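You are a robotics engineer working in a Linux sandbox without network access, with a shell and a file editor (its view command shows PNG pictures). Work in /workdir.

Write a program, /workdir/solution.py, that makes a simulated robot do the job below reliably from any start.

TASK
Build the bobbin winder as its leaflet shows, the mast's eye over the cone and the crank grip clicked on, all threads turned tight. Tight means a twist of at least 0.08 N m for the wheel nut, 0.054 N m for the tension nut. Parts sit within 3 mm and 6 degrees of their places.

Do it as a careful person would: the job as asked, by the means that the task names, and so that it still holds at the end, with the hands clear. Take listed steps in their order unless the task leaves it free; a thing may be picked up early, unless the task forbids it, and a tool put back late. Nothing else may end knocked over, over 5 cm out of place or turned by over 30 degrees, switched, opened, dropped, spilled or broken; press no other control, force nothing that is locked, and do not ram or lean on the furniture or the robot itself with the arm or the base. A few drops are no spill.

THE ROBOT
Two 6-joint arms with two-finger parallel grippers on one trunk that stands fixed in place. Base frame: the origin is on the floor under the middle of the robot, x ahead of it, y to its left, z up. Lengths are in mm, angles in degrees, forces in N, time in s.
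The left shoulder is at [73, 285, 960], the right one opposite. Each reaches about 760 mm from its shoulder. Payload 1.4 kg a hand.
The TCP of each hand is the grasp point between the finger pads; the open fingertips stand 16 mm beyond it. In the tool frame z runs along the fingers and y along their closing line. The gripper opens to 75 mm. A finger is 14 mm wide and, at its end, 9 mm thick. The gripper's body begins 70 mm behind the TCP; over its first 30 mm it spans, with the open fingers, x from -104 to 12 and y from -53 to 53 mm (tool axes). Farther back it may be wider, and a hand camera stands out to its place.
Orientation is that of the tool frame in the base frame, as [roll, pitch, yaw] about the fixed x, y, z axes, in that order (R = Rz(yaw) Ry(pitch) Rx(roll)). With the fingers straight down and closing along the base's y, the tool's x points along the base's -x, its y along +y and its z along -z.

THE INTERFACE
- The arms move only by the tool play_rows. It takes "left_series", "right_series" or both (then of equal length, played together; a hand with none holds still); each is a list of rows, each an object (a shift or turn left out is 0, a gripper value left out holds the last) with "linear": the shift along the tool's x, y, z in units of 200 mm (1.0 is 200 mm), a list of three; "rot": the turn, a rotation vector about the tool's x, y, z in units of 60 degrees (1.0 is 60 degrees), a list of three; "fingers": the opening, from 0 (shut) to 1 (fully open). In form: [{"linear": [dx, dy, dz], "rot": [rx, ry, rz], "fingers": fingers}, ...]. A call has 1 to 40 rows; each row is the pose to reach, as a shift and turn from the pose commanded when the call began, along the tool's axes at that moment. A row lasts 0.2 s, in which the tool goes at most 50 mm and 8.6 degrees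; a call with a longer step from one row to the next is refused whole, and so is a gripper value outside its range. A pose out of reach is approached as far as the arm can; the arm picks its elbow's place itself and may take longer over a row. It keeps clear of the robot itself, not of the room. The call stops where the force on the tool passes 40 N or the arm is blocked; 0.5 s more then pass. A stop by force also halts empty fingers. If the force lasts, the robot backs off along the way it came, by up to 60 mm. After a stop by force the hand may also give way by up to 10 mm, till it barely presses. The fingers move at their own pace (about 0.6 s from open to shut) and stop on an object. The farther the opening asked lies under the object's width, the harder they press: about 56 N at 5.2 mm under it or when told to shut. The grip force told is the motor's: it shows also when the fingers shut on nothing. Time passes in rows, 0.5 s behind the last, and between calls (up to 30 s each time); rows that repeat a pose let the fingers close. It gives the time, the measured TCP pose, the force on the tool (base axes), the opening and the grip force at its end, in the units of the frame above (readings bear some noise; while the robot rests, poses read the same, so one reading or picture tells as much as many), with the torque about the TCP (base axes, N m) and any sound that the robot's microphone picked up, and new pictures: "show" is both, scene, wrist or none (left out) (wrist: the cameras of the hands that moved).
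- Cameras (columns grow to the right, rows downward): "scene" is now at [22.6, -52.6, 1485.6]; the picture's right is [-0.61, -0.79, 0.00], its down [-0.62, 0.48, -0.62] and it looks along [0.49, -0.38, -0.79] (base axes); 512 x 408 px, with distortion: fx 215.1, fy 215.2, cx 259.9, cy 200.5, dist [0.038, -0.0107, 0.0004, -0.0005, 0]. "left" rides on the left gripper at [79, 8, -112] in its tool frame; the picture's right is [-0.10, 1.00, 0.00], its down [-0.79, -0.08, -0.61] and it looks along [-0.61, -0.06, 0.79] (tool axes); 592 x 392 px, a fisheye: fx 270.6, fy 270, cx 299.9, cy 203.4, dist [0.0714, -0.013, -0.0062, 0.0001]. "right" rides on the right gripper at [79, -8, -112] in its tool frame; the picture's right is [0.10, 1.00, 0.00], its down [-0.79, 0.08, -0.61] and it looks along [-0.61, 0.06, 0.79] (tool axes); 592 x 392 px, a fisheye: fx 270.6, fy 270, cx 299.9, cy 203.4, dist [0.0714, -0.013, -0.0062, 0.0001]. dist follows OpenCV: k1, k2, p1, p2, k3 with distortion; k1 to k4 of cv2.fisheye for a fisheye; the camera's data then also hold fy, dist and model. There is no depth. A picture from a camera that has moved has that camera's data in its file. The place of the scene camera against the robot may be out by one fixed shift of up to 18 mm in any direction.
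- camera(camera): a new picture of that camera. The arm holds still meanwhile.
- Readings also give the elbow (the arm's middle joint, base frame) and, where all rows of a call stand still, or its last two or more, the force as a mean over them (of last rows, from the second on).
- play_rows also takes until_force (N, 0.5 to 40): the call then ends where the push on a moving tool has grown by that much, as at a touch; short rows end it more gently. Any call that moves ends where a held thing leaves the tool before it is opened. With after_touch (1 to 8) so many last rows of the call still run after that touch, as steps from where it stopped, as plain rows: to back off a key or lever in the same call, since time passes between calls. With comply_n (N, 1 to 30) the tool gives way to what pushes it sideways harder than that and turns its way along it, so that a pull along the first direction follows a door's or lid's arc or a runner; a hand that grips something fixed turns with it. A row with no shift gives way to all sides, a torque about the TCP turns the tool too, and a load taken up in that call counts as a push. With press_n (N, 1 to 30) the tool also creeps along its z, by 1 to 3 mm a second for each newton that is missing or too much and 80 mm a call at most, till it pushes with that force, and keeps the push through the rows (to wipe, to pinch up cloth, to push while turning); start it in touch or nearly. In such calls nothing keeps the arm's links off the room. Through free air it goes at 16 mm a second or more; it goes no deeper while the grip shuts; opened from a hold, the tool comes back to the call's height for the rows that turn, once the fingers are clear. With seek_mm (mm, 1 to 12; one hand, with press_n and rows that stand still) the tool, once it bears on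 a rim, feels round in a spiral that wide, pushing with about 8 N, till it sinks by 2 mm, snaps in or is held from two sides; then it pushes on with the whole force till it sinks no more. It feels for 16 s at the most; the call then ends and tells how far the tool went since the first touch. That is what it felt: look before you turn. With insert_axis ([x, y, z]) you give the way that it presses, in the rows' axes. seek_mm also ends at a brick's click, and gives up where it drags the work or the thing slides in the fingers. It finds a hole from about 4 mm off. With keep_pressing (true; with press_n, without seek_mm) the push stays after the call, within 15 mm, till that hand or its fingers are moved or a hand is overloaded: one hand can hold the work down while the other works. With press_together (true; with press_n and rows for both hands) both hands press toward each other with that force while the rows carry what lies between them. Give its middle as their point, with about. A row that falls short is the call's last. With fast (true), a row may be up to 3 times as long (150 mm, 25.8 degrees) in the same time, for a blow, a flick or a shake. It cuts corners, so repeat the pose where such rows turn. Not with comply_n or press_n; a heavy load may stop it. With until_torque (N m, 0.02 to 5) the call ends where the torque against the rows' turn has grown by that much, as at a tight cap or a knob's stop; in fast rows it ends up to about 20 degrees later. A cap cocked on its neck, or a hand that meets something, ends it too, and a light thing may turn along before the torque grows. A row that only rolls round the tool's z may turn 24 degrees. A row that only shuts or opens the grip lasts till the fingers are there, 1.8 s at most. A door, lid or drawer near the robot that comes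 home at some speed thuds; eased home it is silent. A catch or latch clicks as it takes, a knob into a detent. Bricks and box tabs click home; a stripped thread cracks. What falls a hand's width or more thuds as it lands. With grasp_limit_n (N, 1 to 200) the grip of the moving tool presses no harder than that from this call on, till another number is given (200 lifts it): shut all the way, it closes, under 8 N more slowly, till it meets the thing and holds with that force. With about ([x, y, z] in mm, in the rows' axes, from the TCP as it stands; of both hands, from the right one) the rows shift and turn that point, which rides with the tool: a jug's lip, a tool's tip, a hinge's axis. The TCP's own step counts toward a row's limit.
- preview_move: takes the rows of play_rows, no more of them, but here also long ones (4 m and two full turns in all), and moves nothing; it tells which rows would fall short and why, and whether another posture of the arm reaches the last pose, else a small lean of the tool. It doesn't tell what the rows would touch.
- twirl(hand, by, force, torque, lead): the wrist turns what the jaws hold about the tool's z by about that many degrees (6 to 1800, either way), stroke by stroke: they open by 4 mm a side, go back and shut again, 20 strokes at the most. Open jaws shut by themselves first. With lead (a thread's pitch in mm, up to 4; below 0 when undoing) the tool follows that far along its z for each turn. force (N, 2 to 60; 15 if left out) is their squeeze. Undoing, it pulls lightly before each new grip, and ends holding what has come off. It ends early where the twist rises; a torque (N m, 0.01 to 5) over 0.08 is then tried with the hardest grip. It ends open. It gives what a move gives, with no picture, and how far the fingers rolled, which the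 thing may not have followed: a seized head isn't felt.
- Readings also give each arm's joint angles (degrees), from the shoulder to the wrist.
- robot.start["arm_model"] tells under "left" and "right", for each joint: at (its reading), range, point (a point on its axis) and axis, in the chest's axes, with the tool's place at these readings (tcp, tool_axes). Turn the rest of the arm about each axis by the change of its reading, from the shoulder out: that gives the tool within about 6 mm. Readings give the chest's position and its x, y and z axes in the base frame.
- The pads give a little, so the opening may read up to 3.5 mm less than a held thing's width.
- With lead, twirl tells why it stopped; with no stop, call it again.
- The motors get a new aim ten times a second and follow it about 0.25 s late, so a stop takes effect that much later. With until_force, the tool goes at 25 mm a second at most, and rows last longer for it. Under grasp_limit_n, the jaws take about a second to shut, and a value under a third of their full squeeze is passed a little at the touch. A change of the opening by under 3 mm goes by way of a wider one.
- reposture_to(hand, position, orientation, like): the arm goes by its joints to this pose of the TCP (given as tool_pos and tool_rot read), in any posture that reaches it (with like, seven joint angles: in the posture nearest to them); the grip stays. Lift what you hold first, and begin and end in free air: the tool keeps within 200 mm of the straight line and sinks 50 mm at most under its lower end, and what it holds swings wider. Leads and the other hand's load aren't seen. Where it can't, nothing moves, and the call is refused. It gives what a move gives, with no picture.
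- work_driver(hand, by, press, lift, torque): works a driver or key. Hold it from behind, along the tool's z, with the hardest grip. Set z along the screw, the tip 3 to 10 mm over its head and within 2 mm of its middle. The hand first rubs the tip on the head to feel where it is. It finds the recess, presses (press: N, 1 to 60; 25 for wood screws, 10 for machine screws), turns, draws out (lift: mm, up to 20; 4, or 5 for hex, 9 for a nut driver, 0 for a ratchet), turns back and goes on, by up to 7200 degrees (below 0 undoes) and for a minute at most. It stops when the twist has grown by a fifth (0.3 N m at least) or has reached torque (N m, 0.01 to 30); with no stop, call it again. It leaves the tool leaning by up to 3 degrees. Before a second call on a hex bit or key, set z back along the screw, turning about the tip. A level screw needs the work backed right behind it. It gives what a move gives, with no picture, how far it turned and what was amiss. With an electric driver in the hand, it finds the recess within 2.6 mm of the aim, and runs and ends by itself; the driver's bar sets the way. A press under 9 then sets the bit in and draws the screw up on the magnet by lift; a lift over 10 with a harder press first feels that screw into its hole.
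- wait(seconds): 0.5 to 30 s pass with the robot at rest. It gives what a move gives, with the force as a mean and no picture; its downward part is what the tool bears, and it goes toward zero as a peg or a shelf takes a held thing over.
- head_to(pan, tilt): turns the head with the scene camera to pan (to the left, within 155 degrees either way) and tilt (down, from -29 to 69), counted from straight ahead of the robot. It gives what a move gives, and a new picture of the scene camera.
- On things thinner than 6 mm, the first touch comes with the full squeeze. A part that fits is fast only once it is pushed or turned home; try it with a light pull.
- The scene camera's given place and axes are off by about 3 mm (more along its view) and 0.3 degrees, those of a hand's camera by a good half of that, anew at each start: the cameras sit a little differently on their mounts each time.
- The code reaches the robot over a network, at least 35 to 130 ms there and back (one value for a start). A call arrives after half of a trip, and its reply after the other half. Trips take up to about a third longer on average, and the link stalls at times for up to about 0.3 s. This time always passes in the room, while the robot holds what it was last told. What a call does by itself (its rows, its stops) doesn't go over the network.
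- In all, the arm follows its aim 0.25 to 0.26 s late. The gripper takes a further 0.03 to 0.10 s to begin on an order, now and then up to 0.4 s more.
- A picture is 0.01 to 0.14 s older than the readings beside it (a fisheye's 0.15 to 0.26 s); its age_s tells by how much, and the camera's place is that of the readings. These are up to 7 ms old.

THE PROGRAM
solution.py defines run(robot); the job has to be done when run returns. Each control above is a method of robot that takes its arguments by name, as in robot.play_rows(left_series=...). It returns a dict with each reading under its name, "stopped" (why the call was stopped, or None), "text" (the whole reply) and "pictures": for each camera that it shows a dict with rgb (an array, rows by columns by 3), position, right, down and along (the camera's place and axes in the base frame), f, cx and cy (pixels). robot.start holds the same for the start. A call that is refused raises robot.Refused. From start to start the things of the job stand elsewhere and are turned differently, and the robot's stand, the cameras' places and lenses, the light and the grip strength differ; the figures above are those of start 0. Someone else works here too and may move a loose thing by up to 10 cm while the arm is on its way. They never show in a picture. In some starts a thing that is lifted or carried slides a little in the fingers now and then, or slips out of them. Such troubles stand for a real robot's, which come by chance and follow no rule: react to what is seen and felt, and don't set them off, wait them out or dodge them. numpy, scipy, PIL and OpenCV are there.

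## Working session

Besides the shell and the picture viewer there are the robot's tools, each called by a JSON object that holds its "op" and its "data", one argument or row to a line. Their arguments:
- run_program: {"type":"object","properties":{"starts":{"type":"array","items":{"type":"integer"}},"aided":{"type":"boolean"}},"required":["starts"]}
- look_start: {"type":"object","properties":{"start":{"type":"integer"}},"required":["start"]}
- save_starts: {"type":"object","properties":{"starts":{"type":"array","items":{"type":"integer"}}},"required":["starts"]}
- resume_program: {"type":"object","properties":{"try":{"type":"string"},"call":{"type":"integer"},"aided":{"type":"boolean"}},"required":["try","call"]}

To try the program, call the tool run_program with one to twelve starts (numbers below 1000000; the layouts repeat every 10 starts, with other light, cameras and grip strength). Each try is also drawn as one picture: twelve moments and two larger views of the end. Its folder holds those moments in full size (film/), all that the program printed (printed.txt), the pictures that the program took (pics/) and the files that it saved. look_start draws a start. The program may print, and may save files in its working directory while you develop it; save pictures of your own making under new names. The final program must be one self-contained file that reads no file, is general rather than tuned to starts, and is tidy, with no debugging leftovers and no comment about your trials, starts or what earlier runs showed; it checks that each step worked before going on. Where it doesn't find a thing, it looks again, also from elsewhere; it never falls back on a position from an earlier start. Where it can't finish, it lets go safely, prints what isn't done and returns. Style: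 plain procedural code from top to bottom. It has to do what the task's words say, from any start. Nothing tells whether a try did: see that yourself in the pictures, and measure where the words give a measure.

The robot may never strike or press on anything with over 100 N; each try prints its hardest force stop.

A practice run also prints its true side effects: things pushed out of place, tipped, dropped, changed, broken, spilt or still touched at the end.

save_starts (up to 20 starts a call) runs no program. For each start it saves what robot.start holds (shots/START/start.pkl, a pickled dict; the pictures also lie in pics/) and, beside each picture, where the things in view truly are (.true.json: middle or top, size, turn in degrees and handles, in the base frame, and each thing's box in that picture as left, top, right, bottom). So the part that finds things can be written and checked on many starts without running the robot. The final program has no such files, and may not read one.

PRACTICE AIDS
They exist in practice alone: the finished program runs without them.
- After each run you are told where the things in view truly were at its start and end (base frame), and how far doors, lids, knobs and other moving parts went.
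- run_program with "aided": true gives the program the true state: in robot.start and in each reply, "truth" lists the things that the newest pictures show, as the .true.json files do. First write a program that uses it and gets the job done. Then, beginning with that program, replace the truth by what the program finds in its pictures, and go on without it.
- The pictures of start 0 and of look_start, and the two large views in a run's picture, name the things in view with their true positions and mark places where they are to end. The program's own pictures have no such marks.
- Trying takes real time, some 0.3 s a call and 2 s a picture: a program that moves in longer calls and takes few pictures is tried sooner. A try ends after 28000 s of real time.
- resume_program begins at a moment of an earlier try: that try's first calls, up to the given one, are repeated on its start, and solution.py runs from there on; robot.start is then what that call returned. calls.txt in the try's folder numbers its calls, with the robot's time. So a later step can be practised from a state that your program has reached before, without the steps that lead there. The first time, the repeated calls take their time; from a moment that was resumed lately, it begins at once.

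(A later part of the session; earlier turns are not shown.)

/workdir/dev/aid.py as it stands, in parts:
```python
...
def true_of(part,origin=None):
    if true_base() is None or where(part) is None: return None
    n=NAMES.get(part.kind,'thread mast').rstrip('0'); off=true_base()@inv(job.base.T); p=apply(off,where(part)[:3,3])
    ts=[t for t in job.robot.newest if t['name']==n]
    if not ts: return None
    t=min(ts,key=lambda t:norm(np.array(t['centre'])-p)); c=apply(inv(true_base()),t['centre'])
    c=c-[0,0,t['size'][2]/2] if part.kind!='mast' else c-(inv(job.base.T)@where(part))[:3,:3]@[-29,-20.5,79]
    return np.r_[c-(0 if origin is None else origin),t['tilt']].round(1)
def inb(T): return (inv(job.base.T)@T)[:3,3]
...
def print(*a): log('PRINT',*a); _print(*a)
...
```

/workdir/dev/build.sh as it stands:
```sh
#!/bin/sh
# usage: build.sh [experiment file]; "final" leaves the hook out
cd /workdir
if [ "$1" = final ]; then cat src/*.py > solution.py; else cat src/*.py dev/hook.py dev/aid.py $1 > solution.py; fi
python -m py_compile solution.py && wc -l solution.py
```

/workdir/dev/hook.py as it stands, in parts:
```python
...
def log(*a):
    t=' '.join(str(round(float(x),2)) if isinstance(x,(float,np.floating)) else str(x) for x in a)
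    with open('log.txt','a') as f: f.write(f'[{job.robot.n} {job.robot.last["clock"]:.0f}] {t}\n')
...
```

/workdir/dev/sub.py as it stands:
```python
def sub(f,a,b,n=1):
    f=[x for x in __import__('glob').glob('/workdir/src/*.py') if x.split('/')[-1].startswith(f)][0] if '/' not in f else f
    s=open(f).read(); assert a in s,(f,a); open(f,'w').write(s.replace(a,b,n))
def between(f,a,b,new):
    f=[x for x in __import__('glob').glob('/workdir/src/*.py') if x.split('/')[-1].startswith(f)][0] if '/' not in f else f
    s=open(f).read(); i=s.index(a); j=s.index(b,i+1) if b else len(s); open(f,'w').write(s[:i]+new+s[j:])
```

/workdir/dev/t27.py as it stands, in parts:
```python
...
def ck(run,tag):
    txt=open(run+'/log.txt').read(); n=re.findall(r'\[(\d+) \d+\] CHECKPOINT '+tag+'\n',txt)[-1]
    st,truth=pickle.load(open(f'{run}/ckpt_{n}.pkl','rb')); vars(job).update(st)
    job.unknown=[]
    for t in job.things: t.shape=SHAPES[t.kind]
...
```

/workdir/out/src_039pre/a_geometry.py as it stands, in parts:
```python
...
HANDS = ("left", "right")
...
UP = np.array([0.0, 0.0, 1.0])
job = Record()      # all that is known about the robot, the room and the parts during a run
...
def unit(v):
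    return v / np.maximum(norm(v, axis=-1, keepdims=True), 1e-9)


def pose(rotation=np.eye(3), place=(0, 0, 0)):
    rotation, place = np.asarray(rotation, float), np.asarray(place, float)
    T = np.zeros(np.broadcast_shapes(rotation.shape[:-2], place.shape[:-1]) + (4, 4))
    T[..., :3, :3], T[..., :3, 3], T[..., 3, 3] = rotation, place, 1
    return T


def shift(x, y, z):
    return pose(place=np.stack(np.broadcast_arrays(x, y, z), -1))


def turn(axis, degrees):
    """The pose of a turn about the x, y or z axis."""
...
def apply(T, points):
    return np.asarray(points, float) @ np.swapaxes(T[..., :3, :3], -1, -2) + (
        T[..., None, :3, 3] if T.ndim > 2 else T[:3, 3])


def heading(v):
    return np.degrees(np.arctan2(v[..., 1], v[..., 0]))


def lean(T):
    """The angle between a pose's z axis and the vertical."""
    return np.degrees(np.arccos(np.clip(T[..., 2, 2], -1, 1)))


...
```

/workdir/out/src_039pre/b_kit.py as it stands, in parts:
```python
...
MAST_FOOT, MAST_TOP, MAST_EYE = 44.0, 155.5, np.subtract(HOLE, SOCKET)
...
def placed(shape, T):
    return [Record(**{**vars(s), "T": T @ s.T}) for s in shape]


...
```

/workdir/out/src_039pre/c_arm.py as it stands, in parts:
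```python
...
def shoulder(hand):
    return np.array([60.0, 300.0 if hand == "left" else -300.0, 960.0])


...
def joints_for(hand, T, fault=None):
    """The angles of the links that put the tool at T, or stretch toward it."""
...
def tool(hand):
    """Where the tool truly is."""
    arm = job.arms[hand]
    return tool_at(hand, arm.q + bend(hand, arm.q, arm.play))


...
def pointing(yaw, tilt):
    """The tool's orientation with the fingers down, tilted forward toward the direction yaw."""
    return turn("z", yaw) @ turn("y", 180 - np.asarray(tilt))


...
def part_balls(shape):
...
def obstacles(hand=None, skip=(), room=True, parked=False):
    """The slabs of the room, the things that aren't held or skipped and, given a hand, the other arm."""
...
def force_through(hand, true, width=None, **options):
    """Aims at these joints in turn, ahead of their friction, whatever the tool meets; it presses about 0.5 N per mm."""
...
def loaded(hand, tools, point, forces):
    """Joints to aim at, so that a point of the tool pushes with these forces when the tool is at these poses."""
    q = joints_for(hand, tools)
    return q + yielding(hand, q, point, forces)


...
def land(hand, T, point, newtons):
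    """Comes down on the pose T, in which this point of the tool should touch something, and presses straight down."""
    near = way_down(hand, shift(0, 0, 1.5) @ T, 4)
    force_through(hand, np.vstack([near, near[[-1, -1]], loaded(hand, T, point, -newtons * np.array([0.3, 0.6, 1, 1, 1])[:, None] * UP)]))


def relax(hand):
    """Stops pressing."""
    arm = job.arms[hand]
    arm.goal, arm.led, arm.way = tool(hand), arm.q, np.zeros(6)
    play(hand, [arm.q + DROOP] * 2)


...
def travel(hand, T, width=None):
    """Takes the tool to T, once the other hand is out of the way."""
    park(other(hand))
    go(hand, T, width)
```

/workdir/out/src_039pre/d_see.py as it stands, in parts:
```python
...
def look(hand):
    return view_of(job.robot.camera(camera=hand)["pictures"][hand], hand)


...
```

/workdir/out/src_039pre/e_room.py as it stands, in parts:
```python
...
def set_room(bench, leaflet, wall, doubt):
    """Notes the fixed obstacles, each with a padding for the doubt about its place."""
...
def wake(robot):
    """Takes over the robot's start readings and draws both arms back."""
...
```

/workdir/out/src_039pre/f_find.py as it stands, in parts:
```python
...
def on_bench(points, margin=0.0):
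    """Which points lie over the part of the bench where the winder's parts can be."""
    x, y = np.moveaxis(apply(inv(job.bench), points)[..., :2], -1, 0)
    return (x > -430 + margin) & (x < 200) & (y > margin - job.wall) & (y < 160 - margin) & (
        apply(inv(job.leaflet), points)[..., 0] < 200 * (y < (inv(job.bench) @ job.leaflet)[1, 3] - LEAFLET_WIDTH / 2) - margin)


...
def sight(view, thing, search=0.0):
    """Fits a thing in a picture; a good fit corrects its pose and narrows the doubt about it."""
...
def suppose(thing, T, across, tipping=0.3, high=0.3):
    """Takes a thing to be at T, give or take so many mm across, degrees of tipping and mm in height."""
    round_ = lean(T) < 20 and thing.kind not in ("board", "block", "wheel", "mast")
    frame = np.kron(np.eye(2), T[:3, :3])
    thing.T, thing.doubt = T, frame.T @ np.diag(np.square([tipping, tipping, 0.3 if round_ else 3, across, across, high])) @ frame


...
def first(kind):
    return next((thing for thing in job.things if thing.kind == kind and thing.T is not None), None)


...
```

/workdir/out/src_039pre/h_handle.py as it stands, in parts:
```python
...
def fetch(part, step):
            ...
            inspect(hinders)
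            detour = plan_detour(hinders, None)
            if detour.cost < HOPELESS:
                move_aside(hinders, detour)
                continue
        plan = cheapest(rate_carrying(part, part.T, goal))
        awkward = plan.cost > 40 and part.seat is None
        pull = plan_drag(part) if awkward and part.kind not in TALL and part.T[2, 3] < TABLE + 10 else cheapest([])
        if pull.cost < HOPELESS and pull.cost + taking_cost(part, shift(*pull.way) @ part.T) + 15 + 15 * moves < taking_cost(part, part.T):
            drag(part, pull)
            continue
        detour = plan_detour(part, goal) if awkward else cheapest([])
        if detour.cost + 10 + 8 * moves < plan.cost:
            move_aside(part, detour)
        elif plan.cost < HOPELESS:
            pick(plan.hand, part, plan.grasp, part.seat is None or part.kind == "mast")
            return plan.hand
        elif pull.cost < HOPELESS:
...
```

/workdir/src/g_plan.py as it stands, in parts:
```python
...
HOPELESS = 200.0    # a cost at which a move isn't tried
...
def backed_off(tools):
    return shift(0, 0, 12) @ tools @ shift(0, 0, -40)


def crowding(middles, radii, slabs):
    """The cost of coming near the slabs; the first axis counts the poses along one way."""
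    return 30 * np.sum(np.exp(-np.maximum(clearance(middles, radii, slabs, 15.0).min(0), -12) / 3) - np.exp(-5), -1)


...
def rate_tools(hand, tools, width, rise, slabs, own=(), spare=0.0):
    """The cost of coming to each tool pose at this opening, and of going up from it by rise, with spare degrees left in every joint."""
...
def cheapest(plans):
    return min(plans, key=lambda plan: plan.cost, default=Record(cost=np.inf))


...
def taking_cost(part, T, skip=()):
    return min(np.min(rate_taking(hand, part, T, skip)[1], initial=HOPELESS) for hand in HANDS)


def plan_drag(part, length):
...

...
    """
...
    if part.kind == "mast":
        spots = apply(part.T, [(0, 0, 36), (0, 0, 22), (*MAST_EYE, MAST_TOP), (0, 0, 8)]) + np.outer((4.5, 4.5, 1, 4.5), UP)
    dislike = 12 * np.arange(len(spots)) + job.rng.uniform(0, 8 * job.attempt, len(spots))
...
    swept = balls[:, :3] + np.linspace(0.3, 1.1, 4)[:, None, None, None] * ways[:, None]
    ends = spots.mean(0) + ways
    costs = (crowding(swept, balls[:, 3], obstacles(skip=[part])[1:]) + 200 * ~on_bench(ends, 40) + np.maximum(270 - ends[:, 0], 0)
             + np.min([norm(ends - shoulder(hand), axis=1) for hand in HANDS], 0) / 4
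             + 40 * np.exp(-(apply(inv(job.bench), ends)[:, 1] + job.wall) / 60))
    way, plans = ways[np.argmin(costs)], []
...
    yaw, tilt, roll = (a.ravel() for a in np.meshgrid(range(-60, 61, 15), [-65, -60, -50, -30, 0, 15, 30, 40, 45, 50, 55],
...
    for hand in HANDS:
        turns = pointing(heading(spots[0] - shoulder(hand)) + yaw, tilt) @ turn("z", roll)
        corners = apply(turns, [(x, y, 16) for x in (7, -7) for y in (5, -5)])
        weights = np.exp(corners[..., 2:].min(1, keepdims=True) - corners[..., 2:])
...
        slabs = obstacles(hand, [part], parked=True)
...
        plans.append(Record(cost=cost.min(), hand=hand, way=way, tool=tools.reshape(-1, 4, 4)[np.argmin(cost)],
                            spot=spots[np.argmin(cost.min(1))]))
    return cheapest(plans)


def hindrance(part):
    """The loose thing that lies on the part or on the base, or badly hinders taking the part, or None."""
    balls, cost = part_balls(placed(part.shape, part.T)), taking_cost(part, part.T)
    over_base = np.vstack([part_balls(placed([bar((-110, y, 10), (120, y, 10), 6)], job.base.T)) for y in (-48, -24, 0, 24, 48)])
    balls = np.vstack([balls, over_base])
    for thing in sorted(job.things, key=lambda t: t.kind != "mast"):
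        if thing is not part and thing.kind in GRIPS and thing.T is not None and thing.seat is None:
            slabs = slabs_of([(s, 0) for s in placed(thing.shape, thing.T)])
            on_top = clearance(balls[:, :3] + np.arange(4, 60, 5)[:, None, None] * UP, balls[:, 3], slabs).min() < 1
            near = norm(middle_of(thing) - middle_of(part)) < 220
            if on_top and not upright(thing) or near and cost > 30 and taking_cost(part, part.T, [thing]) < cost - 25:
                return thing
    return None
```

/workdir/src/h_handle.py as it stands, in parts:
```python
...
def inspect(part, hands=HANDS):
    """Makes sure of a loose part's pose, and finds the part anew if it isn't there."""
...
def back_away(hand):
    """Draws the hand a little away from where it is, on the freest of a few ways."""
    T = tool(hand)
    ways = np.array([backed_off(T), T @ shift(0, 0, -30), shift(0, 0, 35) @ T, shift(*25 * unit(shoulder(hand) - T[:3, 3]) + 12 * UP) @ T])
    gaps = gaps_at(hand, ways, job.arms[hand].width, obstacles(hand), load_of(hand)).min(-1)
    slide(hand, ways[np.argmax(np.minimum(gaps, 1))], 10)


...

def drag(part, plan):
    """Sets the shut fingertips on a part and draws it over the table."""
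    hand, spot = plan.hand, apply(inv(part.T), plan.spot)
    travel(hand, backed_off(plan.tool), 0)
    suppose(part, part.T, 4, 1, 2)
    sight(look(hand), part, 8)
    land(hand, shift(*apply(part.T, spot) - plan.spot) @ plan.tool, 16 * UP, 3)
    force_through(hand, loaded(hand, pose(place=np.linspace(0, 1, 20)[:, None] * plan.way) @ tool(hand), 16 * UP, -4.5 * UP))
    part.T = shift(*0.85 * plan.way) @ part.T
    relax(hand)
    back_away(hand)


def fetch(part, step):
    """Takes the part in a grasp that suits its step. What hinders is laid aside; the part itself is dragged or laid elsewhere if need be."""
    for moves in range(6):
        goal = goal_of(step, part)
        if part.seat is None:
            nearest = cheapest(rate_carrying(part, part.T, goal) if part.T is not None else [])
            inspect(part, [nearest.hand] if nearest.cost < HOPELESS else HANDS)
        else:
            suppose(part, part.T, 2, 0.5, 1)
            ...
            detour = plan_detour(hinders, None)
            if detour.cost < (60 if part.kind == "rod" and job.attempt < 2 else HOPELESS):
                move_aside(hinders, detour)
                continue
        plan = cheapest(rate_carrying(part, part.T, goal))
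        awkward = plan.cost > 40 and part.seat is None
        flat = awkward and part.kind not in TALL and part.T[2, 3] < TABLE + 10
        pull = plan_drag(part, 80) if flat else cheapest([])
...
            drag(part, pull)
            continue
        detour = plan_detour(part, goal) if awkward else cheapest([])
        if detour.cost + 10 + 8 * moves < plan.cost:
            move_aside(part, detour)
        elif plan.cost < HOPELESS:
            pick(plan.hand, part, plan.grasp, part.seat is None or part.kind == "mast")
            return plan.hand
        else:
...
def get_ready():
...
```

```bash
cd /workdir; for r in runs/039_*; do echo == $r; grep -E "STEP|PRINT|END|DRAG|detour| pick |picked|seated" $r/log.txt | grep -v " see " | cut -c1-150; done
```

```text
== runs/039_start205
[78 174] STEP spindle 0
[83 192]  pick spindle left tilt 20 at [-1.  3. 29.]
[92 204]  picked w 16.4 sc 0.59 slip [-1.1 -0.4 -0.  -0.1 -0.8  0.4] err [-1.3  0.1  1.4  0. ]
[107 232]  seated True 1 seen [-0.3  0.2 -0.5] true [-0.7  0.   0.5  0. ]
[107 232] STEP tyre 0
[112 244]  detour tyre 999
[112 244] PRINT Trying the tyre again: no hand can bring the tyre to its place
[120 260] STEP tyre 1
[130 285]  detour tyre 48
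[130 285]  pick tyre right tilt 50 at [-7.  2. 18.]
[141 322] PRINT Trying the tyre again: the fingers missed the tyre
[149 337] STEP tyre 2
[169 388]  detour tyre 999
[169 388] PRINT Trying the tyre again: no hand can bring the tyre to its place
[175 398] STEP tyre 3
[180 409]  detour tyre 999
[180 409] PRINT Trying the tyre again: no hand can bring the tyre to its place
[188 424] STEP tyre 4
[191 429]  detour tyre 999
[191 429] PRINT Trying the tyre again: no hand can bring the tyre to its place
[197 437] STEP tyre 5
[202 449]  detour tyre 999
[202 449] PRINT Trying the tyre again: no hand can bring the tyre to its place
[210 464] STEP tyre 6
[213 468]  detour tyre 999
[213 468] PRINT Trying the tyre again: no hand can bring the tyre to its place
[219 476] STEP tyre 7
[222 481]  detour tyre 999
[222 481] PRINT Trying the tyre again: no hand can bring the tyre to its place
[228 489] STEP tyre 8
[233 501]  detour tyre 999
[233 501] PRINT Trying the tyre again: no hand can bring the tyre to its place
[241 516] STEP tyre 9
[244 520]  detour tyre 999
[244 520] PRINT Trying the tyre again: no hand can bring the tyre to its place
[250 530] STEP tyre 10
[253 535]  detour tyre 999
[253 535] PRINT Trying the tyre again: no hand can bring the tyre to its place
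[259 544] STEP tyre 11
[268 554]  detour tyre 999
[268 554] PRINT Trying the tyre again: no hand can bring the tyre to its place
[274 564] STEP tyre 12
[287 591]  detour tyre 999
[287 591] PRINT Trying the tyre again: no hand can bring the tyre to its place
[293 601] STEP tyre 13
[306 626]  detour tyre 999
[306 626] PRINT Trying the tyre again: no hand can bring the tyre to its place
    for st in STEPS[4:6]: do_step(st)
[309 633] PRINT globals().get('main') or _run)(p)
    for st in STEPS[4:6]: do_step(st)
[309 633] END cpu 125.99
== runs/039_start209
[65 108] STEP rod 0
[79 161]  detour mast 158
[79 161]  pick rod left tilt 52 at [ 6.  3. 66.]
[89 183]  picked w 4.1 sc 0.54 slip [-0.4 -0.2  0.  -0.3 -1.1  1.3] err [ 2.7  3.3 -2.   8. ]
[107 217]  seated True 2 seen [ 0.1 -0.2 -0.4] true [-1.2 -0.7 -0.5  0. ]
[107 217] STEP seat 0
[110 222]  pick seat left tilt 40 at [-1.  6. 27.]
[118 233]  picked w 19.2 sc 0.62 slip [ 0.2  0.2 -0.  -0.2  0.3 -0.5] err [ 0.8 -0.9 -0.3  0. ]
[137 264]  seated True 1 seen [-0.6 -0.3  0.5] true [-1.2 -0.7 -0.   0. ]
[137 264] STEP cone 0
[140 272]  pick cone left tilt 45 at [-0.  6. 78.]
[148 283]  picked w 30.0 sc 0.71 slip [ 0.3 -0.  -0.  -0.2  0.9  0.3] err [-0.6 -1.2 -1.2  0. ]
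[168 310]  seated True 2 seen [-0.3  0.   0.1] true [-0.5  0.1  0.5  0. ]
[168 310] STEP mast 0
[177 327]  detour mast 164
[177 327]  pick mast right tilt 54 at [-64. -44. 156.]
[188 359]  picked w 2.6 sc 0.71 slip [0.3 0.1 0.2 1.5 2.2 0.1] err [ -0.    3.6  -2.8 106. ]
[205 390]  detour mast 66
[205 390]  pick mast right tilt -21 at [ 5. -7. 82.]
[216 426]  picked w 2.1 sc 0.6 slip [-0.3  0.5 -0.2 -0.2 -0.   0.1] err [-1.  -3.6  2.3 92. ]
[241 476]  seated True 2 seen [-0.3  0.5 -0.1] true [-0.4  0.8 -0.2  2. ]
[244 480] STEP mast 1
[244 480]  pick mast left tilt 58 at [ 8. -1. 84.]
[254 500]  picked w 2.0 sc 0.63 slip [-0.5  0.2  0.4 -0.3 -0.6  1.8] err [-1.6  0.7 -0.9  1. ]
[279 548]  seated True 2 seen [-0.3  0.1  0.1] true [-0.5 -0.4  0.3  1. ]
[279 548] END cpu 130.09
== runs/039_start215
[71 156] STEP spindle 0
[118 241]  pick spindle left tilt 20 at [-1.  3. 29.]
[128 261]  picked w 16.2 sc 0.65 slip [-0.9 -0.3  0.  -0.1 -0.4  0. ] err [-1.8  0.6  1.   0. ]
[153 318]  seated True 1 seen [-0.1  0.2 -0.6] true [-0.7  0.   0.5  0. ]
[153 318] STEP tyre 0
[169 348]  detour tyre 47
[169 348]  pick tyre right tilt 50 at [-7.  2. 18.]
[178 386] PRINT Trying the tyre again: the fingers missed the tyre
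[186 402] STEP tyre 1
[194 418]  detour tyre 999
[194 418] PRINT Trying the tyre again: no hand can bring the tyre to its place
[202 433] STEP tyre 2
[205 438]  detour tyre 999
[205 438] PRINT Trying the tyre again: no hand can bring the tyre to its place
[211 447] STEP tyre 3
[214 451]  detour tyre 999
[214 451] PRINT Trying the tyre again: no hand can bring the tyre to its place
[220 460] STEP tyre 4
[223 465]  detour tyre 999
[223 465] PRINT Trying the tyre again: no hand can bring the tyre to its place
[229 474] STEP tyre 5
[232 480]  detour tyre 999
[232 480] PRINT Trying the tyre again: no hand can bring the tyre to its place
[238 488] STEP tyre 6
[241 493]  detour tyre 999
[241 493] PRINT Trying the tyre again: no hand can bring the tyre to its place
[247 503] STEP tyre 7
[252 514]  detour tyre 999
[252 514] PRINT Trying the tyre again: no hand can bring the tyre to its place
[260 528] STEP tyre 8
[265 539]  detour tyre 999
[265 539] PRINT Trying the tyre again: no hand can bring the tyre to its place
[273 554] STEP tyre 9
[276 559]  detour tyre 999
[276 559] PRINT Trying the tyre again: no hand can bring the tyre to its place
[282 567] STEP tyre 10
[285 572]  detour tyre 999
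[285 572] PRINT Trying the tyre again: no hand can bring the tyre to its place
[291 580] STEP tyre 11
[296 592]  detour tyre 999
[296 592] PRINT Trying the tyre again: no hand can bring the tyre to its place
[304 607] STEP tyre 12
[313 618]  detour tyre 999
[313 618] PRINT Trying the tyre again: no hand can bring the tyre to its place
[319 630] STEP tyre 13
[346 688]  detour tyre 999
[346 688] PRINT Trying the tyre again: no hand can bring the tyre to its place
    for st in STEPS[4:6]: do_step(st)
[349 694] PRINT globals().get('main') or _run)(p)
    for st in STEPS[4:6]: do_step(st)
[349 694] END cpu 142.8
== runs/039_start219
[73 156] STEP rod 0
[85 172]  detour mast 999
[85 172]  pick rod left tilt 48 at [ 5.  3. 67.]
[94 191]  picked w 3.9 sc 0.64 slip [-0.4  0.2 -0.  -0.9 -1.   1.2] err [ 4.8  3.2 -2.3  8. ]
[112 223]  seated True 2 seen [-0.  -0.  -0.5] true [-0.5  0.1 -0.5  0. ]
[112 223] STEP seat 0
[115 228]  pick seat left tilt 40 at [-1.  6. 27.]
[123 239]  picked w 19.3 sc 0.73 slip [ 0.6  0.4  0.  -0.1  0.2  0. ] err [-0.2 -0.5 -0.8  0. ]
[143 269]  seated True 1 seen [-0.2 -0.3  0.5] true [-1.2 -0.7  0.   0. ]
[143 269] STEP cone 0
[146 277]  pick cone left tilt 45 at [-0.  6. 78.]
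[156 292]  picked w 29.4 sc 0.71 slip [ 0.3  0.3 -0.  -0.4  1.1  1.1] err [ 0.3 -1.  -1.   1. ]
[180 320]  seated True 2 seen [-0.5  0.5  0.1] true [-0.5  0.1  0.5  0. ]
[180 320] STEP mast 0
[189 336]  detour mast 164
[189 336]  pick mast right tilt 54 at [-64. -44. 156.]
[200 368]  picked w 2.3 sc 0.62 slip [-0.1  0.3 -0.4 -0.8  0.8 -0.1] err [ -0.3  -4.8  -5.3 106. ]
[217 396]  detour mast 62
[217 396]  pick mast right tilt -23 at [ 4. -7. 82.]
[228 430]  picked w 2.0 sc 0.72 slip [-1.  -0.1 -1.   0.4 -1.4 -1.7] err [-1.8 -1.6  3.4 92. ]
[237 448] PRINT Trying the mast again: the right arm can't reach that far
[245 465] STEP mast 1
[274 523]  seated True 2 seen [-0.3 -0.1  0.6] true [-0.9 -0.1  0.3  2. ]
[277 529] STEP mast 2
[277 529]  pick mast right tilt 70 at [ 5. -7. 82.]
[287 550]  picked w 2.2 sc 0.82 slip [-0.9 -0.5 -1.2  1.1 -1.1 -0.2] err [-2.3  1.3 -1.3  2. ]
[316 609]  seated True 2 seen [-0.4  0.2  0.2] true [-1.3  0.6 -0.1  2. ]
[319 614] STEP mast 3
[319 614]  pick mast left tilt 59 at [ 8. -1. 84.]
[328 630]  picked w 2.1 sc 0.61 slip [-0.3 -0.4 -0.   0.6 -0.2  0.3] err [-1.6  1.8  0.6  2. ]
[355 685]  seated True 2 seen [-0.2 -0.1  0.2] true [ 0.4 -0.   0.7  1. ]
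[355 685] END cpu 160.71
== runs/039_start225
[71 153] STEP spindle 0
[76 165]  pick spindle left tilt 20 at [-1.  3. 29.]
[87 183]  picked w 16.8 sc 0.65 slip [-0.2 -0.3 -0.   0.1 -0.7  0.6] err [-2.   0.4  0.6  0. ]
[102 210]  seated True 1 seen [-0.1  0.4 -0.4] true [-0.7  0.   0.5  0. ]
[102 210] STEP tyre 0
[121 245]  detour wheel 4
[121 245]  pick wheel right tilt 45 at [ 6. -2. 29.]
[131 268]  picked w 24.5 sc 0.8 slip [ 0.2  0.1 -0.1 -0.5  0.1  0.9] err [-0.2 -1.  -0.6  0. ]
[153 301]  detour tyre 47
[153 301]  pick tyre right tilt 50 at [-6.  3. 18.]
[164 332]  picked w 25.0 sc 0.59 slip [ 0.1  1.2 -0.   0.1  0.   1.7] err [ -3.6 -10.6  -7.8   2. ]
[167 337] PRINT Trying the tyre again: the base isn't where it was
[172 348] STEP tyre 1
[176 357] PRINT Trying the tyre again: the right arm was stopped: stopped in row 9 (right hand): the held thing left the tool; the commanded pose is n
[184 368] STEP tyre 2
[253 514] PRINT Trying the tyre again: the tyre was not found
[259 522] STEP tyre 3
[262 526]  seated True 1 seen [0.2 0.2 0.4] true [ 234.4  -20.3 -764.1    0. ]
[262 526] STEP rod 0
[265 529]  pick rod left tilt 41 at [ 6.  1. 67.]
[273 539]  picked w 3.9 sc 0.61 slip [-0.1  0.4 -0.  -1.7 -0.2  1.7] err [-1.6 -1.  -1.3  0. ]
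[294 581]  seated True 2 seen [ 0.   0.1 -0.4] true [ 0.2  0.8 -0.5  0. ]
[294 581] STEP seat 0
[299 594]  pick seat left tilt -10 at [-0. -2. 27.]
[308 607]  picked w 19.5 sc 0.67 slip [-0.2  0.1  0.  -0.2 -0.1  0.2] err [ 1.6 -0.1 -2.3  0. ]
[327 636]  seated True 1 seen [0.2 0.7 1.3] true [ 0.2  2.2 -0.   0. ]
[327 636] STEP cone 0
[332 647]  pick cone right tilt 55 at [-6.  4. 77.]
[341 660]  picked w 29.0 sc 0.75 slip [-0.  -0.1 -0.  -0.5  0.7  0.6] err [-1.8 -0.4 -1.2  0. ]
[371 699]  seated True 2 seen [-0.2  0.4  0.2] true [-0.5  1.5  0.5  0. ]
[371 699] STEP mast 0
[380 716]  detour mast 218
[380 716]  pick mast left tilt 53 at [-64. -47. 157.]
[388 734]  picked w 2.0 sc 0.51 slip [-0.  0. -0.  0. -0.  0.] err [ -4.1  -2.4   4.4 119. ] SLID 6.5
[405 767]  pick mast right tilt -24 at [ 3. -8. 82.]
[418 796]  picked w 2.2 sc 0.72 slip [-0.1  0.2 -0.8  0.1 -0.2 -0.2] err [-2.1 -2.8  2.1 92. ]
[446 850]  seated True 2 seen [ 0.2  0.1 -0. ] true [0.5 1.1 0.1 2. ]
[446 850] END cpu 168.12
== runs/039_start235
[86 193] STEP spindle 0
[89 199]  pick spindle left tilt 20 at [-0.  3. 29.]
[98 211] PRINT Trying the spindle again: the spindle has left the hand
[104 218] STEP spindle 1
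[110 231]  pick spindle left tilt 20 at [-1.  3. 29.]
[118 241]  picked w 16.0 sc 0.65 slip [-1.7 -0.4 -0.  -0.1 -0.  -0.8] err [-1.7  0.2  0.7  0. ]
[134 278]  seated True 1 seen [ 0.  -0.1 -0.3] true [-0.  -0.7  0.5  0. ]
[134 278] STEP tyre 0
[150 308]  detour tyre 49
[150 308]  pick tyre right tilt 50 at [-7.  2. 18.]
[160 352] PRINT Trying the tyre again: the right arm can't reach that far
[168 367] STEP tyre 1
[181 396]  detour wheel 4
[181 396]  pick wheel right tilt 35 at [ 4. -3. 30.]
[196 430]  picked w 24.8 sc 0.67 slip [ 0.3  0.4 -0.3 -0.3  0.2  0.4] err [-0.5 -0.8 -0.8  0. ]
[218 464]  detour tyre 72
[218 464]  pick tyre right tilt 50 at [-6.  3. 18.]
[229 499] PRINT Trying the tyre again: the right arm can't reach that far
[233 504] PRINT The right hand didn't get clear: something holds the right arm back
[238 515] STEP tyre 2
[241 519]  detour tyre 93
[241 519]  pick tyre right tilt 50 at [-6.  3. 18.]
[251 551] PRINT Trying the tyre again: the right arm can't reach that far
[255 556] PRINT The right hand didn't get clear: something holds the right arm back
[260 568] STEP tyre 3
[263 572]  detour tyre 118
[263 572]  pick tyre right tilt 50 at [-6.  3. 18.]
[272 603] PRINT Trying the tyre again: the fingers missed the tyre
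[276 607] PRINT The right hand didn't get clear: something holds the right arm back
[281 618] STEP tyre 4
[287 627]  detour tyre 999
[287 627]  DRAG tyre right 207 [-22.   0.   0.] lean 55 from [711. -33. 740.] spot [0. 0. 9.]
[347 747]  detour tyre 999
[347 747]  DRAG tyre right 220 [-22.   0.   0.] lean 55 from [714. -33. 740.] spot [0. 0. 9.]
[350 754] PRINT Trying the tyre again: the right arm can't reach that far
[358 769] STEP tyre 5
[361 774]  detour tyre 999
[361 774] PRINT Trying the tyre again: no hand can bring the tyre to its place
[367 782] STEP tyre 6
[370 786]  detour tyre 999
[370 786]  DRAG tyre right 247 [-22.   0.   0.] lean 55 from [717. -33. 740.] spot [0. 0. 9.]
[375 800] PRINT Trying the tyre again: the right arm can't reach that far
[383 815] STEP tyre 7
[386 820]  detour tyre 999
[386 820]  DRAG tyre right 247 [-22.   0.   0.] lean 55 from [717. -32. 740.] spot [0. 0. 9.]
[391 835] PRINT Trying the tyre again: the right arm can't reach that far
[399 850] STEP tyre 8
[402 854]  detour tyre 999
[402 854] PRINT Trying the tyre again: no hand can bring the tyre to its place
[408 863] STEP tyre 9
[411 867]  detour tyre 999
[411 867]  DRAG tyre right 289 [-22.   0.   0.] lean 55 from [717. -33. 740.] spot [0. 0. 9.]
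[416 881] PRINT Trying the tyre again: the right arm can't reach that far
[424 896] STEP tyre 10
[427 901]  detour tyre 999
[427 901] PRINT Trying the tyre again: no hand can bring the tyre to its place
[433 910] STEP tyre 11
[443 932]  detour tyre 999
[443 932] PRINT Trying the tyre again: no hand can bring the tyre to its place
[449 941] STEP tyre 12
[472 992]  detour tyre 999
[472 992]  DRAG tyre right 240 [-22.   0.   0.] lean 55 from [717. -32. 740.] spot [-0.  0.  9.]
[477 1008] PRINT Trying the tyre again: the right arm can't reach that far
[485 1023] STEP tyre 13
[498 1049]  detour tyre 999
[498 1049]  DRAG tyre right 296 [-22.   0.   0.] lean 55 from [717. -34. 740.] spot [0. 0. 9.]
[503 1065] PRINT Trying the tyre again: the right arm can't reach that far
    for st in STEPS[4:6]: do_step(st)
[506 1069] PRINT globals().get('main') or _run)(p)
    for st in STEPS[4:6]: do_step(st)
[506 1069] END cpu 198.53
```

```bash
cd /workdir; cat > /tmp/e.py <<'E'
exec(open('dev/sub.py').read())
between('g','def plan_drag(part, length):','def hindrance(part):','''def plan_drag(part, length):
    """The best plan to set the shut fingertips on a flat part, and to draw it this far over the table to a handier place.

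    They would wedge in the tyre's bore, so they reach over the tyre and hook behind it.
    """
    spots, hooked = apply(part.T, [(0, 0, part.shape[0].z[-1])]), part.kind == "tyre"
    if part.kind == "mast":
        spots = apply(part.T, [(0, 0, 36), (0, 0, 22), (*MAST_EYE, MAST_TOP), (0, 0, 8)]) + np.outer((4.5, 4.5, 1, 4.5), UP)
    dislike = 12 * np.arange(len(spots)) + job.rng.uniform(0, 8 * job.attempt, len(spots))
    balls, ways = part_balls(placed(part.shape, part.T)), length * turn("z", np.arange(0, 360, 20))[:, :3, 0]
    swept = balls[:, :3] + np.linspace(0.3, 1.1, 4)[:, None, None, None] * ways[:, None]
    ends = spots.mean(0) + ways
    costs = (crowding(swept, balls[:, 3], obstacles(skip=[part])[1:]) + 200 * ~on_bench(ends, 40) + np.maximum(270 - ends[:, 0], 0)
             + np.min([norm(ends - shoulder(hand), axis=1) for hand in HANDS], 0) / 4
             + 40 * np.exp(-(apply(inv(job.bench), ends)[:, 1] + job.wall) / 60))
    way, plans = ways[np.argmin(costs)], []
    spots = spots - hooked * (18.5 * unit(way) + 6 * UP)
    yaw, tilt, roll = (a.ravel() for a in np.meshgrid(range(-60, 61, 15), [-65, -60, -50, -30, 0, 15, 30, 40, 45, 50, 55],
                                                     range(-90, 91, 180 if hooked else 30)))
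    for hand in HANDS:
        turns = pointing(heading(spots[0] - shoulder(hand)) + yaw, tilt) @ turn("z", roll)
        corners = apply(turns, [(x, y, 16) for x in (7, -7) for y in (5, -5)])
        weights = np.exp(corners[..., 2:].min(1, keepdims=True) - corners[..., 2:])
        tools = pose(place=spots[:, None] - 2.4 * unit(way) - (weights * corners).sum(1) / weights.sum(1)) @ turns
        slabs = obstacles(hand, [part], parked=True)
        cost = (rate_tools(hand, tools, 0, 10, slabs) + rate_tools(hand, shift(*way) @ tools, 0, 10, slabs) + dislike[:, None]
                + hooked * 60 * (turns[:, :3, 0] @ unit(way)) ** 2)
        plans.append(Record(cost=cost.min(), hand=hand, way=way, tool=tools.reshape(-1, 4, 4)[np.argmin(cost)],
                            spot=spots[np.argmin(cost.min(1))]))
    return cheapest(plans)


''')
between('h','def drag(part, plan):','def fetch(part, step):','''def drag(part, plan):
    """Sets the shut fingertips on a part and draws it over the table."""
    hand, spot = plan.hand, apply(inv(part.T), plan.spot)
    travel(hand, backed_off(plan.tool), 0)
    suppose(part, part.T, 4, 1, 2)
    sight(look(hand), part, 8)
    land(hand, shift(*apply(part.T, spot) - plan.spot) @ plan.tool, 16 * UP, 3)
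    force_through(hand, loaded(hand, pose(place=np.linspace(0, 1, 20)[:, None] * plan.way) @ tool(hand), 16 * UP, -4.5 * UP))
    part.T = shift(*0.85 * plan.way) @ part.T
    relax(hand)
    back_away(hand)


''')
sub('h','''        if pull.cost < HOPELESS and pull.cost + taking_cost(part, shift(*pull.way) @ part.T) + 15 + 15 * moves < taking_cost(part, part.T):
''','''        bother = (pull.cost + 15 + 15 * moves) * (0.4 if part.kind == "tyre" else 1)       # the tyre slips from a shallow grasp
        if pull.cost < HOPELESS and bother + taking_cost(part, shift(*pull.way) @ part.T) < taking_cost(part, part.T):
''')
E
python /tmp/e.py
cat > dev/t32.py <<'E'
__name__='x'; exec(open('/workdir/dev/t27.py').read())
for r in ('038_start175','035_start155','039_start205','039_start215','039_start225','039_start235'):
    run=f'/workdir/runs/{r}'; ck(run,'spindle'); job.attempt=0; set_room(job.bench,job.leaflet,job.wall,7.0)
    b=first('tyre'); m=first('mast'); T0=b.T
    for dx in (0,12):
        b.T=shift(dx,0,0)@T0
        p=plan_drag(b,80); print(r,b.T[:3,3].round(0),p.hand,round(p.cost),p.way.round(0),joints_for(p.hand,p.tool).round(0),round(180-lean(p.tool)),'head',round(heading(p.tool[:3,2])),[round(taking_cost(b,shift(*k*p.way)@b.T)) for k in (0,.2,.4,.6,1)])
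    print('   mast',m.T[:3,3].round(0),apply(m.T,(0,0,MAST_TOP)).round(0))
E
python dev/t32.py; grep -n "def suppose" -A12 src/*.py; grep -n "^def sight(" -A14 src/*.py;  grep -n "^def fit_thing(" -A22 src/*.py
```

```text
038_start175 [699. -37. 740.] right 19 [-80.   0.   0.] [ 30.  89.  31.   8. -18.  76.] 55 head 7 [27, 13, 3, 2, 2]
038_start175 [711. -37. 740.] right 1653 [-80.   0.   0.] [26. 84. 42. -1. -3. 87.] 55 head 21 [200, 20, 12, 2, 2]
   mast [758. -52. 743.] [767. 103. 739.]
035_start155 [700. -40. 740.] right 20 [-80.   0.   0.] [ 29.  89.  31.   8. -18.  76.] 55 head 7 [26, 12, 3, 2, 2]
035_start155 [712. -40. 740.] right 1652 [-80.   0.   0.] [26. 84. 42. -1. -3. 87.] 55 head 21 [200, 20, 12, 2, 2]
   mast [756. -55. 746.] [765. 100. 741.]
039_start205 [698. -38. 740.] left 139 [-80.   0.   0.] [-28.  90.  29.   7. -12. -98.] 55 head -42 [30, 14, 4, 2, 2]
039_start205 [710. -38. 740.] right 1696 [-80.   0.   0.] [26. 88. 30. 13. -3. 87.] 50 head 21 [200, 22, 13, 2, 2]
   mast [753. -53. 743.] [720.  97. 770.]
039_start215 [699. -38. 740.] right 541 [-80.   0.   0.] [ 30.  89.  31.   8. -18.  76.] 55 head 7 [35, 13, 4, 2, 2]
039_start215 [711. -38. 740.] right 1696 [-80.   0.   0.] [26. 88. 29. 13. -3. 87.] 50 head 21 [200, 24, 13, 3, 2]
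   mast [754. -53. 746.] [763. 102. 741.]
039_start225 [700. -37. 740.] right 550 [-80.   0.   0.] [ 30.  90.  29.   9. -18.  76.] 55 head 7 [33, 15, 4, 2, 2]
039_start225 [712. -37. 740.] right 1816 [-80.   0.   0.] [22. 84. 37. 10. 11. 99.] 50 head 36 [200, 25, 13, 3, 2]
   mast [757. -51. 745.] [764. 104. 742.]
039_start235 [700. -39. 740.] right 541 [-80.   0.   0.] [ 29.  89.  30.   8. -18.  76.] 55 head 7 [44, 14, 5, 2, 2]
039_start235 [712. -39. 740.] right 1816 [-80.   0.   0.] [22. 84. 38.  9. 11. 99.] 50 head 36 [200, 28, 13, 3, 2]
   mast [754. -54. 746.] [762. 101. 743.]
src/f_find.py:89:def suppose(thing, T, across, tipping=0.3, high=0.3):
src/f_find.py-90-    """Takes a thing to be at T, give or take so many mm across, degrees of tipping and mm in height."""
src/f_find.py-91-    round_ = lean(T) < 20 and thing.kind not in ("board", "block", "wheel", "mast")
src/f_find.py-92-    frame = np.kron(np.eye(2), T[:3, :3])
src/f_find.py-93-    thing.T, thing.doubt = T, frame.T @ np.diag(np.square([tipping, tipping, 0.3 if round_ else 3, across, across, high])) @ frame
src/f_find.py-94-
src/f_find.py-95-
src/f_find.py-96-def middle_of(thing):
src/f_find.py-97-    return apply(thing.T, (-12, -8, 90) if thing.kind == "mast" else (0, 0, thing.shape[0].z[-1] / 2))
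src/f_find.py-98-
src/f_find.py-99-
src/f_find.py-100-CELL = 2.0
src/f_find.py-101-BENCH_GRID = np.stack(np.meshgrid(np.arange(-450, 200, CELL), np.arange(-640, 180, CELL), [0], indexing="ij"), -1)[:, :, 0]
src/f_find.py:79:def sight(view, thing, search=0.0):
src/f_find.py-80-    """Fits a thing in a picture; a good fit corrects its pose and narrows the doubt about it."""
src/f_find.py-81-    found, blur = fit_thing(view, thing, search), blur_of(view, thing)
src/f_find.py-82-    if found.good:
src/f_find.py-83-        weight = found.info - found.info @ np.linalg.solve(found.info + inv(blur), found.info)
src/f_find.py-84-        thing.T = thing.T @ motion(thing.doubt @ np.linalg.solve(thing.doubt + blur, step_of(inv(thing.T) @ found.T)))
src/f_find.py-85-        thing.doubt = inv(inv(thing.doubt) + weight)
src/f_find.py-86-    return found
src/f_find.py-87-
src/f_find.py-88-
src/f_find.py-89-def suppose(thing, T, across, tipping=0.3, high=0.3):
src/f_find.py-90-    """Takes a thing to be at T, give or take so many mm across, degrees of tipping and mm in height."""
src/f_find.py-91-    round_ = lean(T) < 20 and thing.kind not in ("board", "block", "wheel", "mast")
src/f_find.py-92-    frame = np.kron(np.eye(2), T[:3, :3])
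src/f_find.py-93-    thing.T, thing.doubt = T, frame.T @ np.diag(np.square([tipping, tipping, 0.3 if round_ else 3, across, across, high])) @ frame
src/f_find.py:70:def fit_thing(view, thing, search=0.0):
src/f_find.py-71-    cover = others(thing, thing.T[:3, 3])
src/f_find.py-72-    found = fit(view, thing.shape, thing.T, thing.doubt + blur_of(view, thing), search, cover)
src/f_find.py-73-    covered = silhouette(view, thing.shape, found.T, cover)
src/f_find.py-74-    found.colour = likeness(sample(tints(view), covered), thing.kind).mean() if len(covered) else 0.0
src/f_find.py-75-    found.good = found.score > 0.42 and found.colour > 0.15
src/f_find.py-76-    return found
src/f_find.py-77-
src/f_find.py-78-
src/f_find.py-79-def sight(view, thing, search=0.0):
src/f_find.py-80-    """Fits a thing in a picture; a good fit corrects its pose and narrows the doubt about it."""
src/f_find.py-81-    found, blur = fit_thing(view, thing, search), blur_of(view, thing)
src/f_find.py-82-    if found.good:
src/f_find.py-83-        weight = found.info - found.info @ np.linalg.solve(found.info + inv(blur), found.info)
src/f_find.py-84-        thing.T = thing.T @ motion(thing.doubt @ np.linalg.solve(thing.doubt + blur, step_of(inv(thing.T) @ found.T)))
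src/f_find.py-85-        thing.doubt = inv(inv(thing.doubt) + weight)
src/f_find.py-86-    return found
src/f_find.py-87-
src/f_find.py-88-
src/f_find.py-89-def suppose(thing, T, across, tipping=0.3, high=0.3):
src/f_find.py-90-    """Takes a thing to be at T, give or take so many mm across, degrees of tipping and mm in height."""
src/f_find.py-91-    round_ = lean(T) < 20 and thing.kind not in ("board", "block", "wheel", "mast")
src/f_find.py-92-    frame = np.kron(np.eye(2), T[:3, :3])
```

```bash
cd /workdir; cat > /tmp/e.py <<'E'
exec(open('dev/sub.py').read())
sub('g','They would wedge in the tyre\'s bore, so they reach over the tyre and hook behind it.','They would wedge in the middle of the tyre\'s bore, so they only hook behind its near rim.')
sub('g','spots = spots - hooked * (18.5 * unit(way) + 6 * UP)','spots = spots + hooked * (5.7 * unit(way) - 1.5 * UP)')
sub('g','hooked * 60 * (turns','hooked * 40 * (turns')
E
python /tmp/e.py; python dev/t32.py | grep -v mast
cat > dev/x_59.py <<'E'
def main(robot):
    wake(robot); get_ready()
    t=first('tyre'); inspect(t)
    p=plan_drag(t,80); drag(t,p); inspect(t); log('NOW',t.T[:3,3].round(0),true_of(t,inb(t.T)))
    for k in range(2):
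        p=plan_drag(t,40); drag(t,p); inspect(t); log('NOW',t.T[:3,3].round(0),true_of(t,inb(t.T)))
E
dev/build.sh dev/x_59.py
```

```text
038_start175 [699. -37. 740.] right 3 [-80.   0.   0.] [ 31.  79.  52.  -3. -18.  76.] 55 head 8 [27, 13, 3, 2, 2]
038_start175 [711. -37. 740.] right 4 [-80.   0.   0.] [ 30.  83.  44.   2. -18.  76.] 55 head 7 [200, 20, 12, 2, 2]
035_start155 [700. -40. 740.] right 3 [-80.   0.   0.] [ 30.  78.  52.  -3. -19.  76.] 55 head 7 [26, 12, 3, 2, 2]
035_start155 [712. -40. 740.] right 4 [-80.   0.   0.] [ 30.  82.  43.   2. -18.  76.] 55 head 7 [200, 20, 12, 2, 2]
039_start205 [698. -38. 740.] right 7 [-80.   0.   0.] [ 30.  80.  44.   9. -17.  75.] 50 head 8 [30, 14, 4, 2, 2]
039_start205 [710. -38. 740.] right 23 [-80.   0.   0.] [ 30.  86.  32.  15. -17.  75.] 50 head 7 [200, 22, 13, 2, 2]
039_start215 [699. -38. 740.] right 7 [-80.   0.   0.] [ 30.  80.  43.   9. -17.  75.] 50 head 8 [35, 13, 4, 2, 2]
039_start215 [711. -38. 740.] right 24 [-80.   0.   0.] [ 30.  86.  31.  15. -17.  75.] 50 head 7 [200, 24, 13, 3, 2]
039_start225 [700. -37. 740.] right 8 [-80.   0.   0.] [ 30.  81.  42.   9. -17.  74.] 50 head 7 [33, 15, 4, 2, 2]
039_start225 [712. -37. 740.] right 28 [-80.   0.   0.] [ 30.  87.  29.  16. -17.  75.] 50 head 7 [200, 25, 13, 3, 2]
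039_start235 [700. -39. 740.] right 8 [-80.   0.   0.] [ 30.  81.  43.   9. -17.  75.] 50 head 7 [44, 14, 5, 2, 2]
039_start235 [712. -39. 740.] right 27 [-80.   0.   0.] [ 30.  87.  30.  16. -17.  75.] 50 head 7 [200, 28, 13, 3, 2]
2871 solution.py
```

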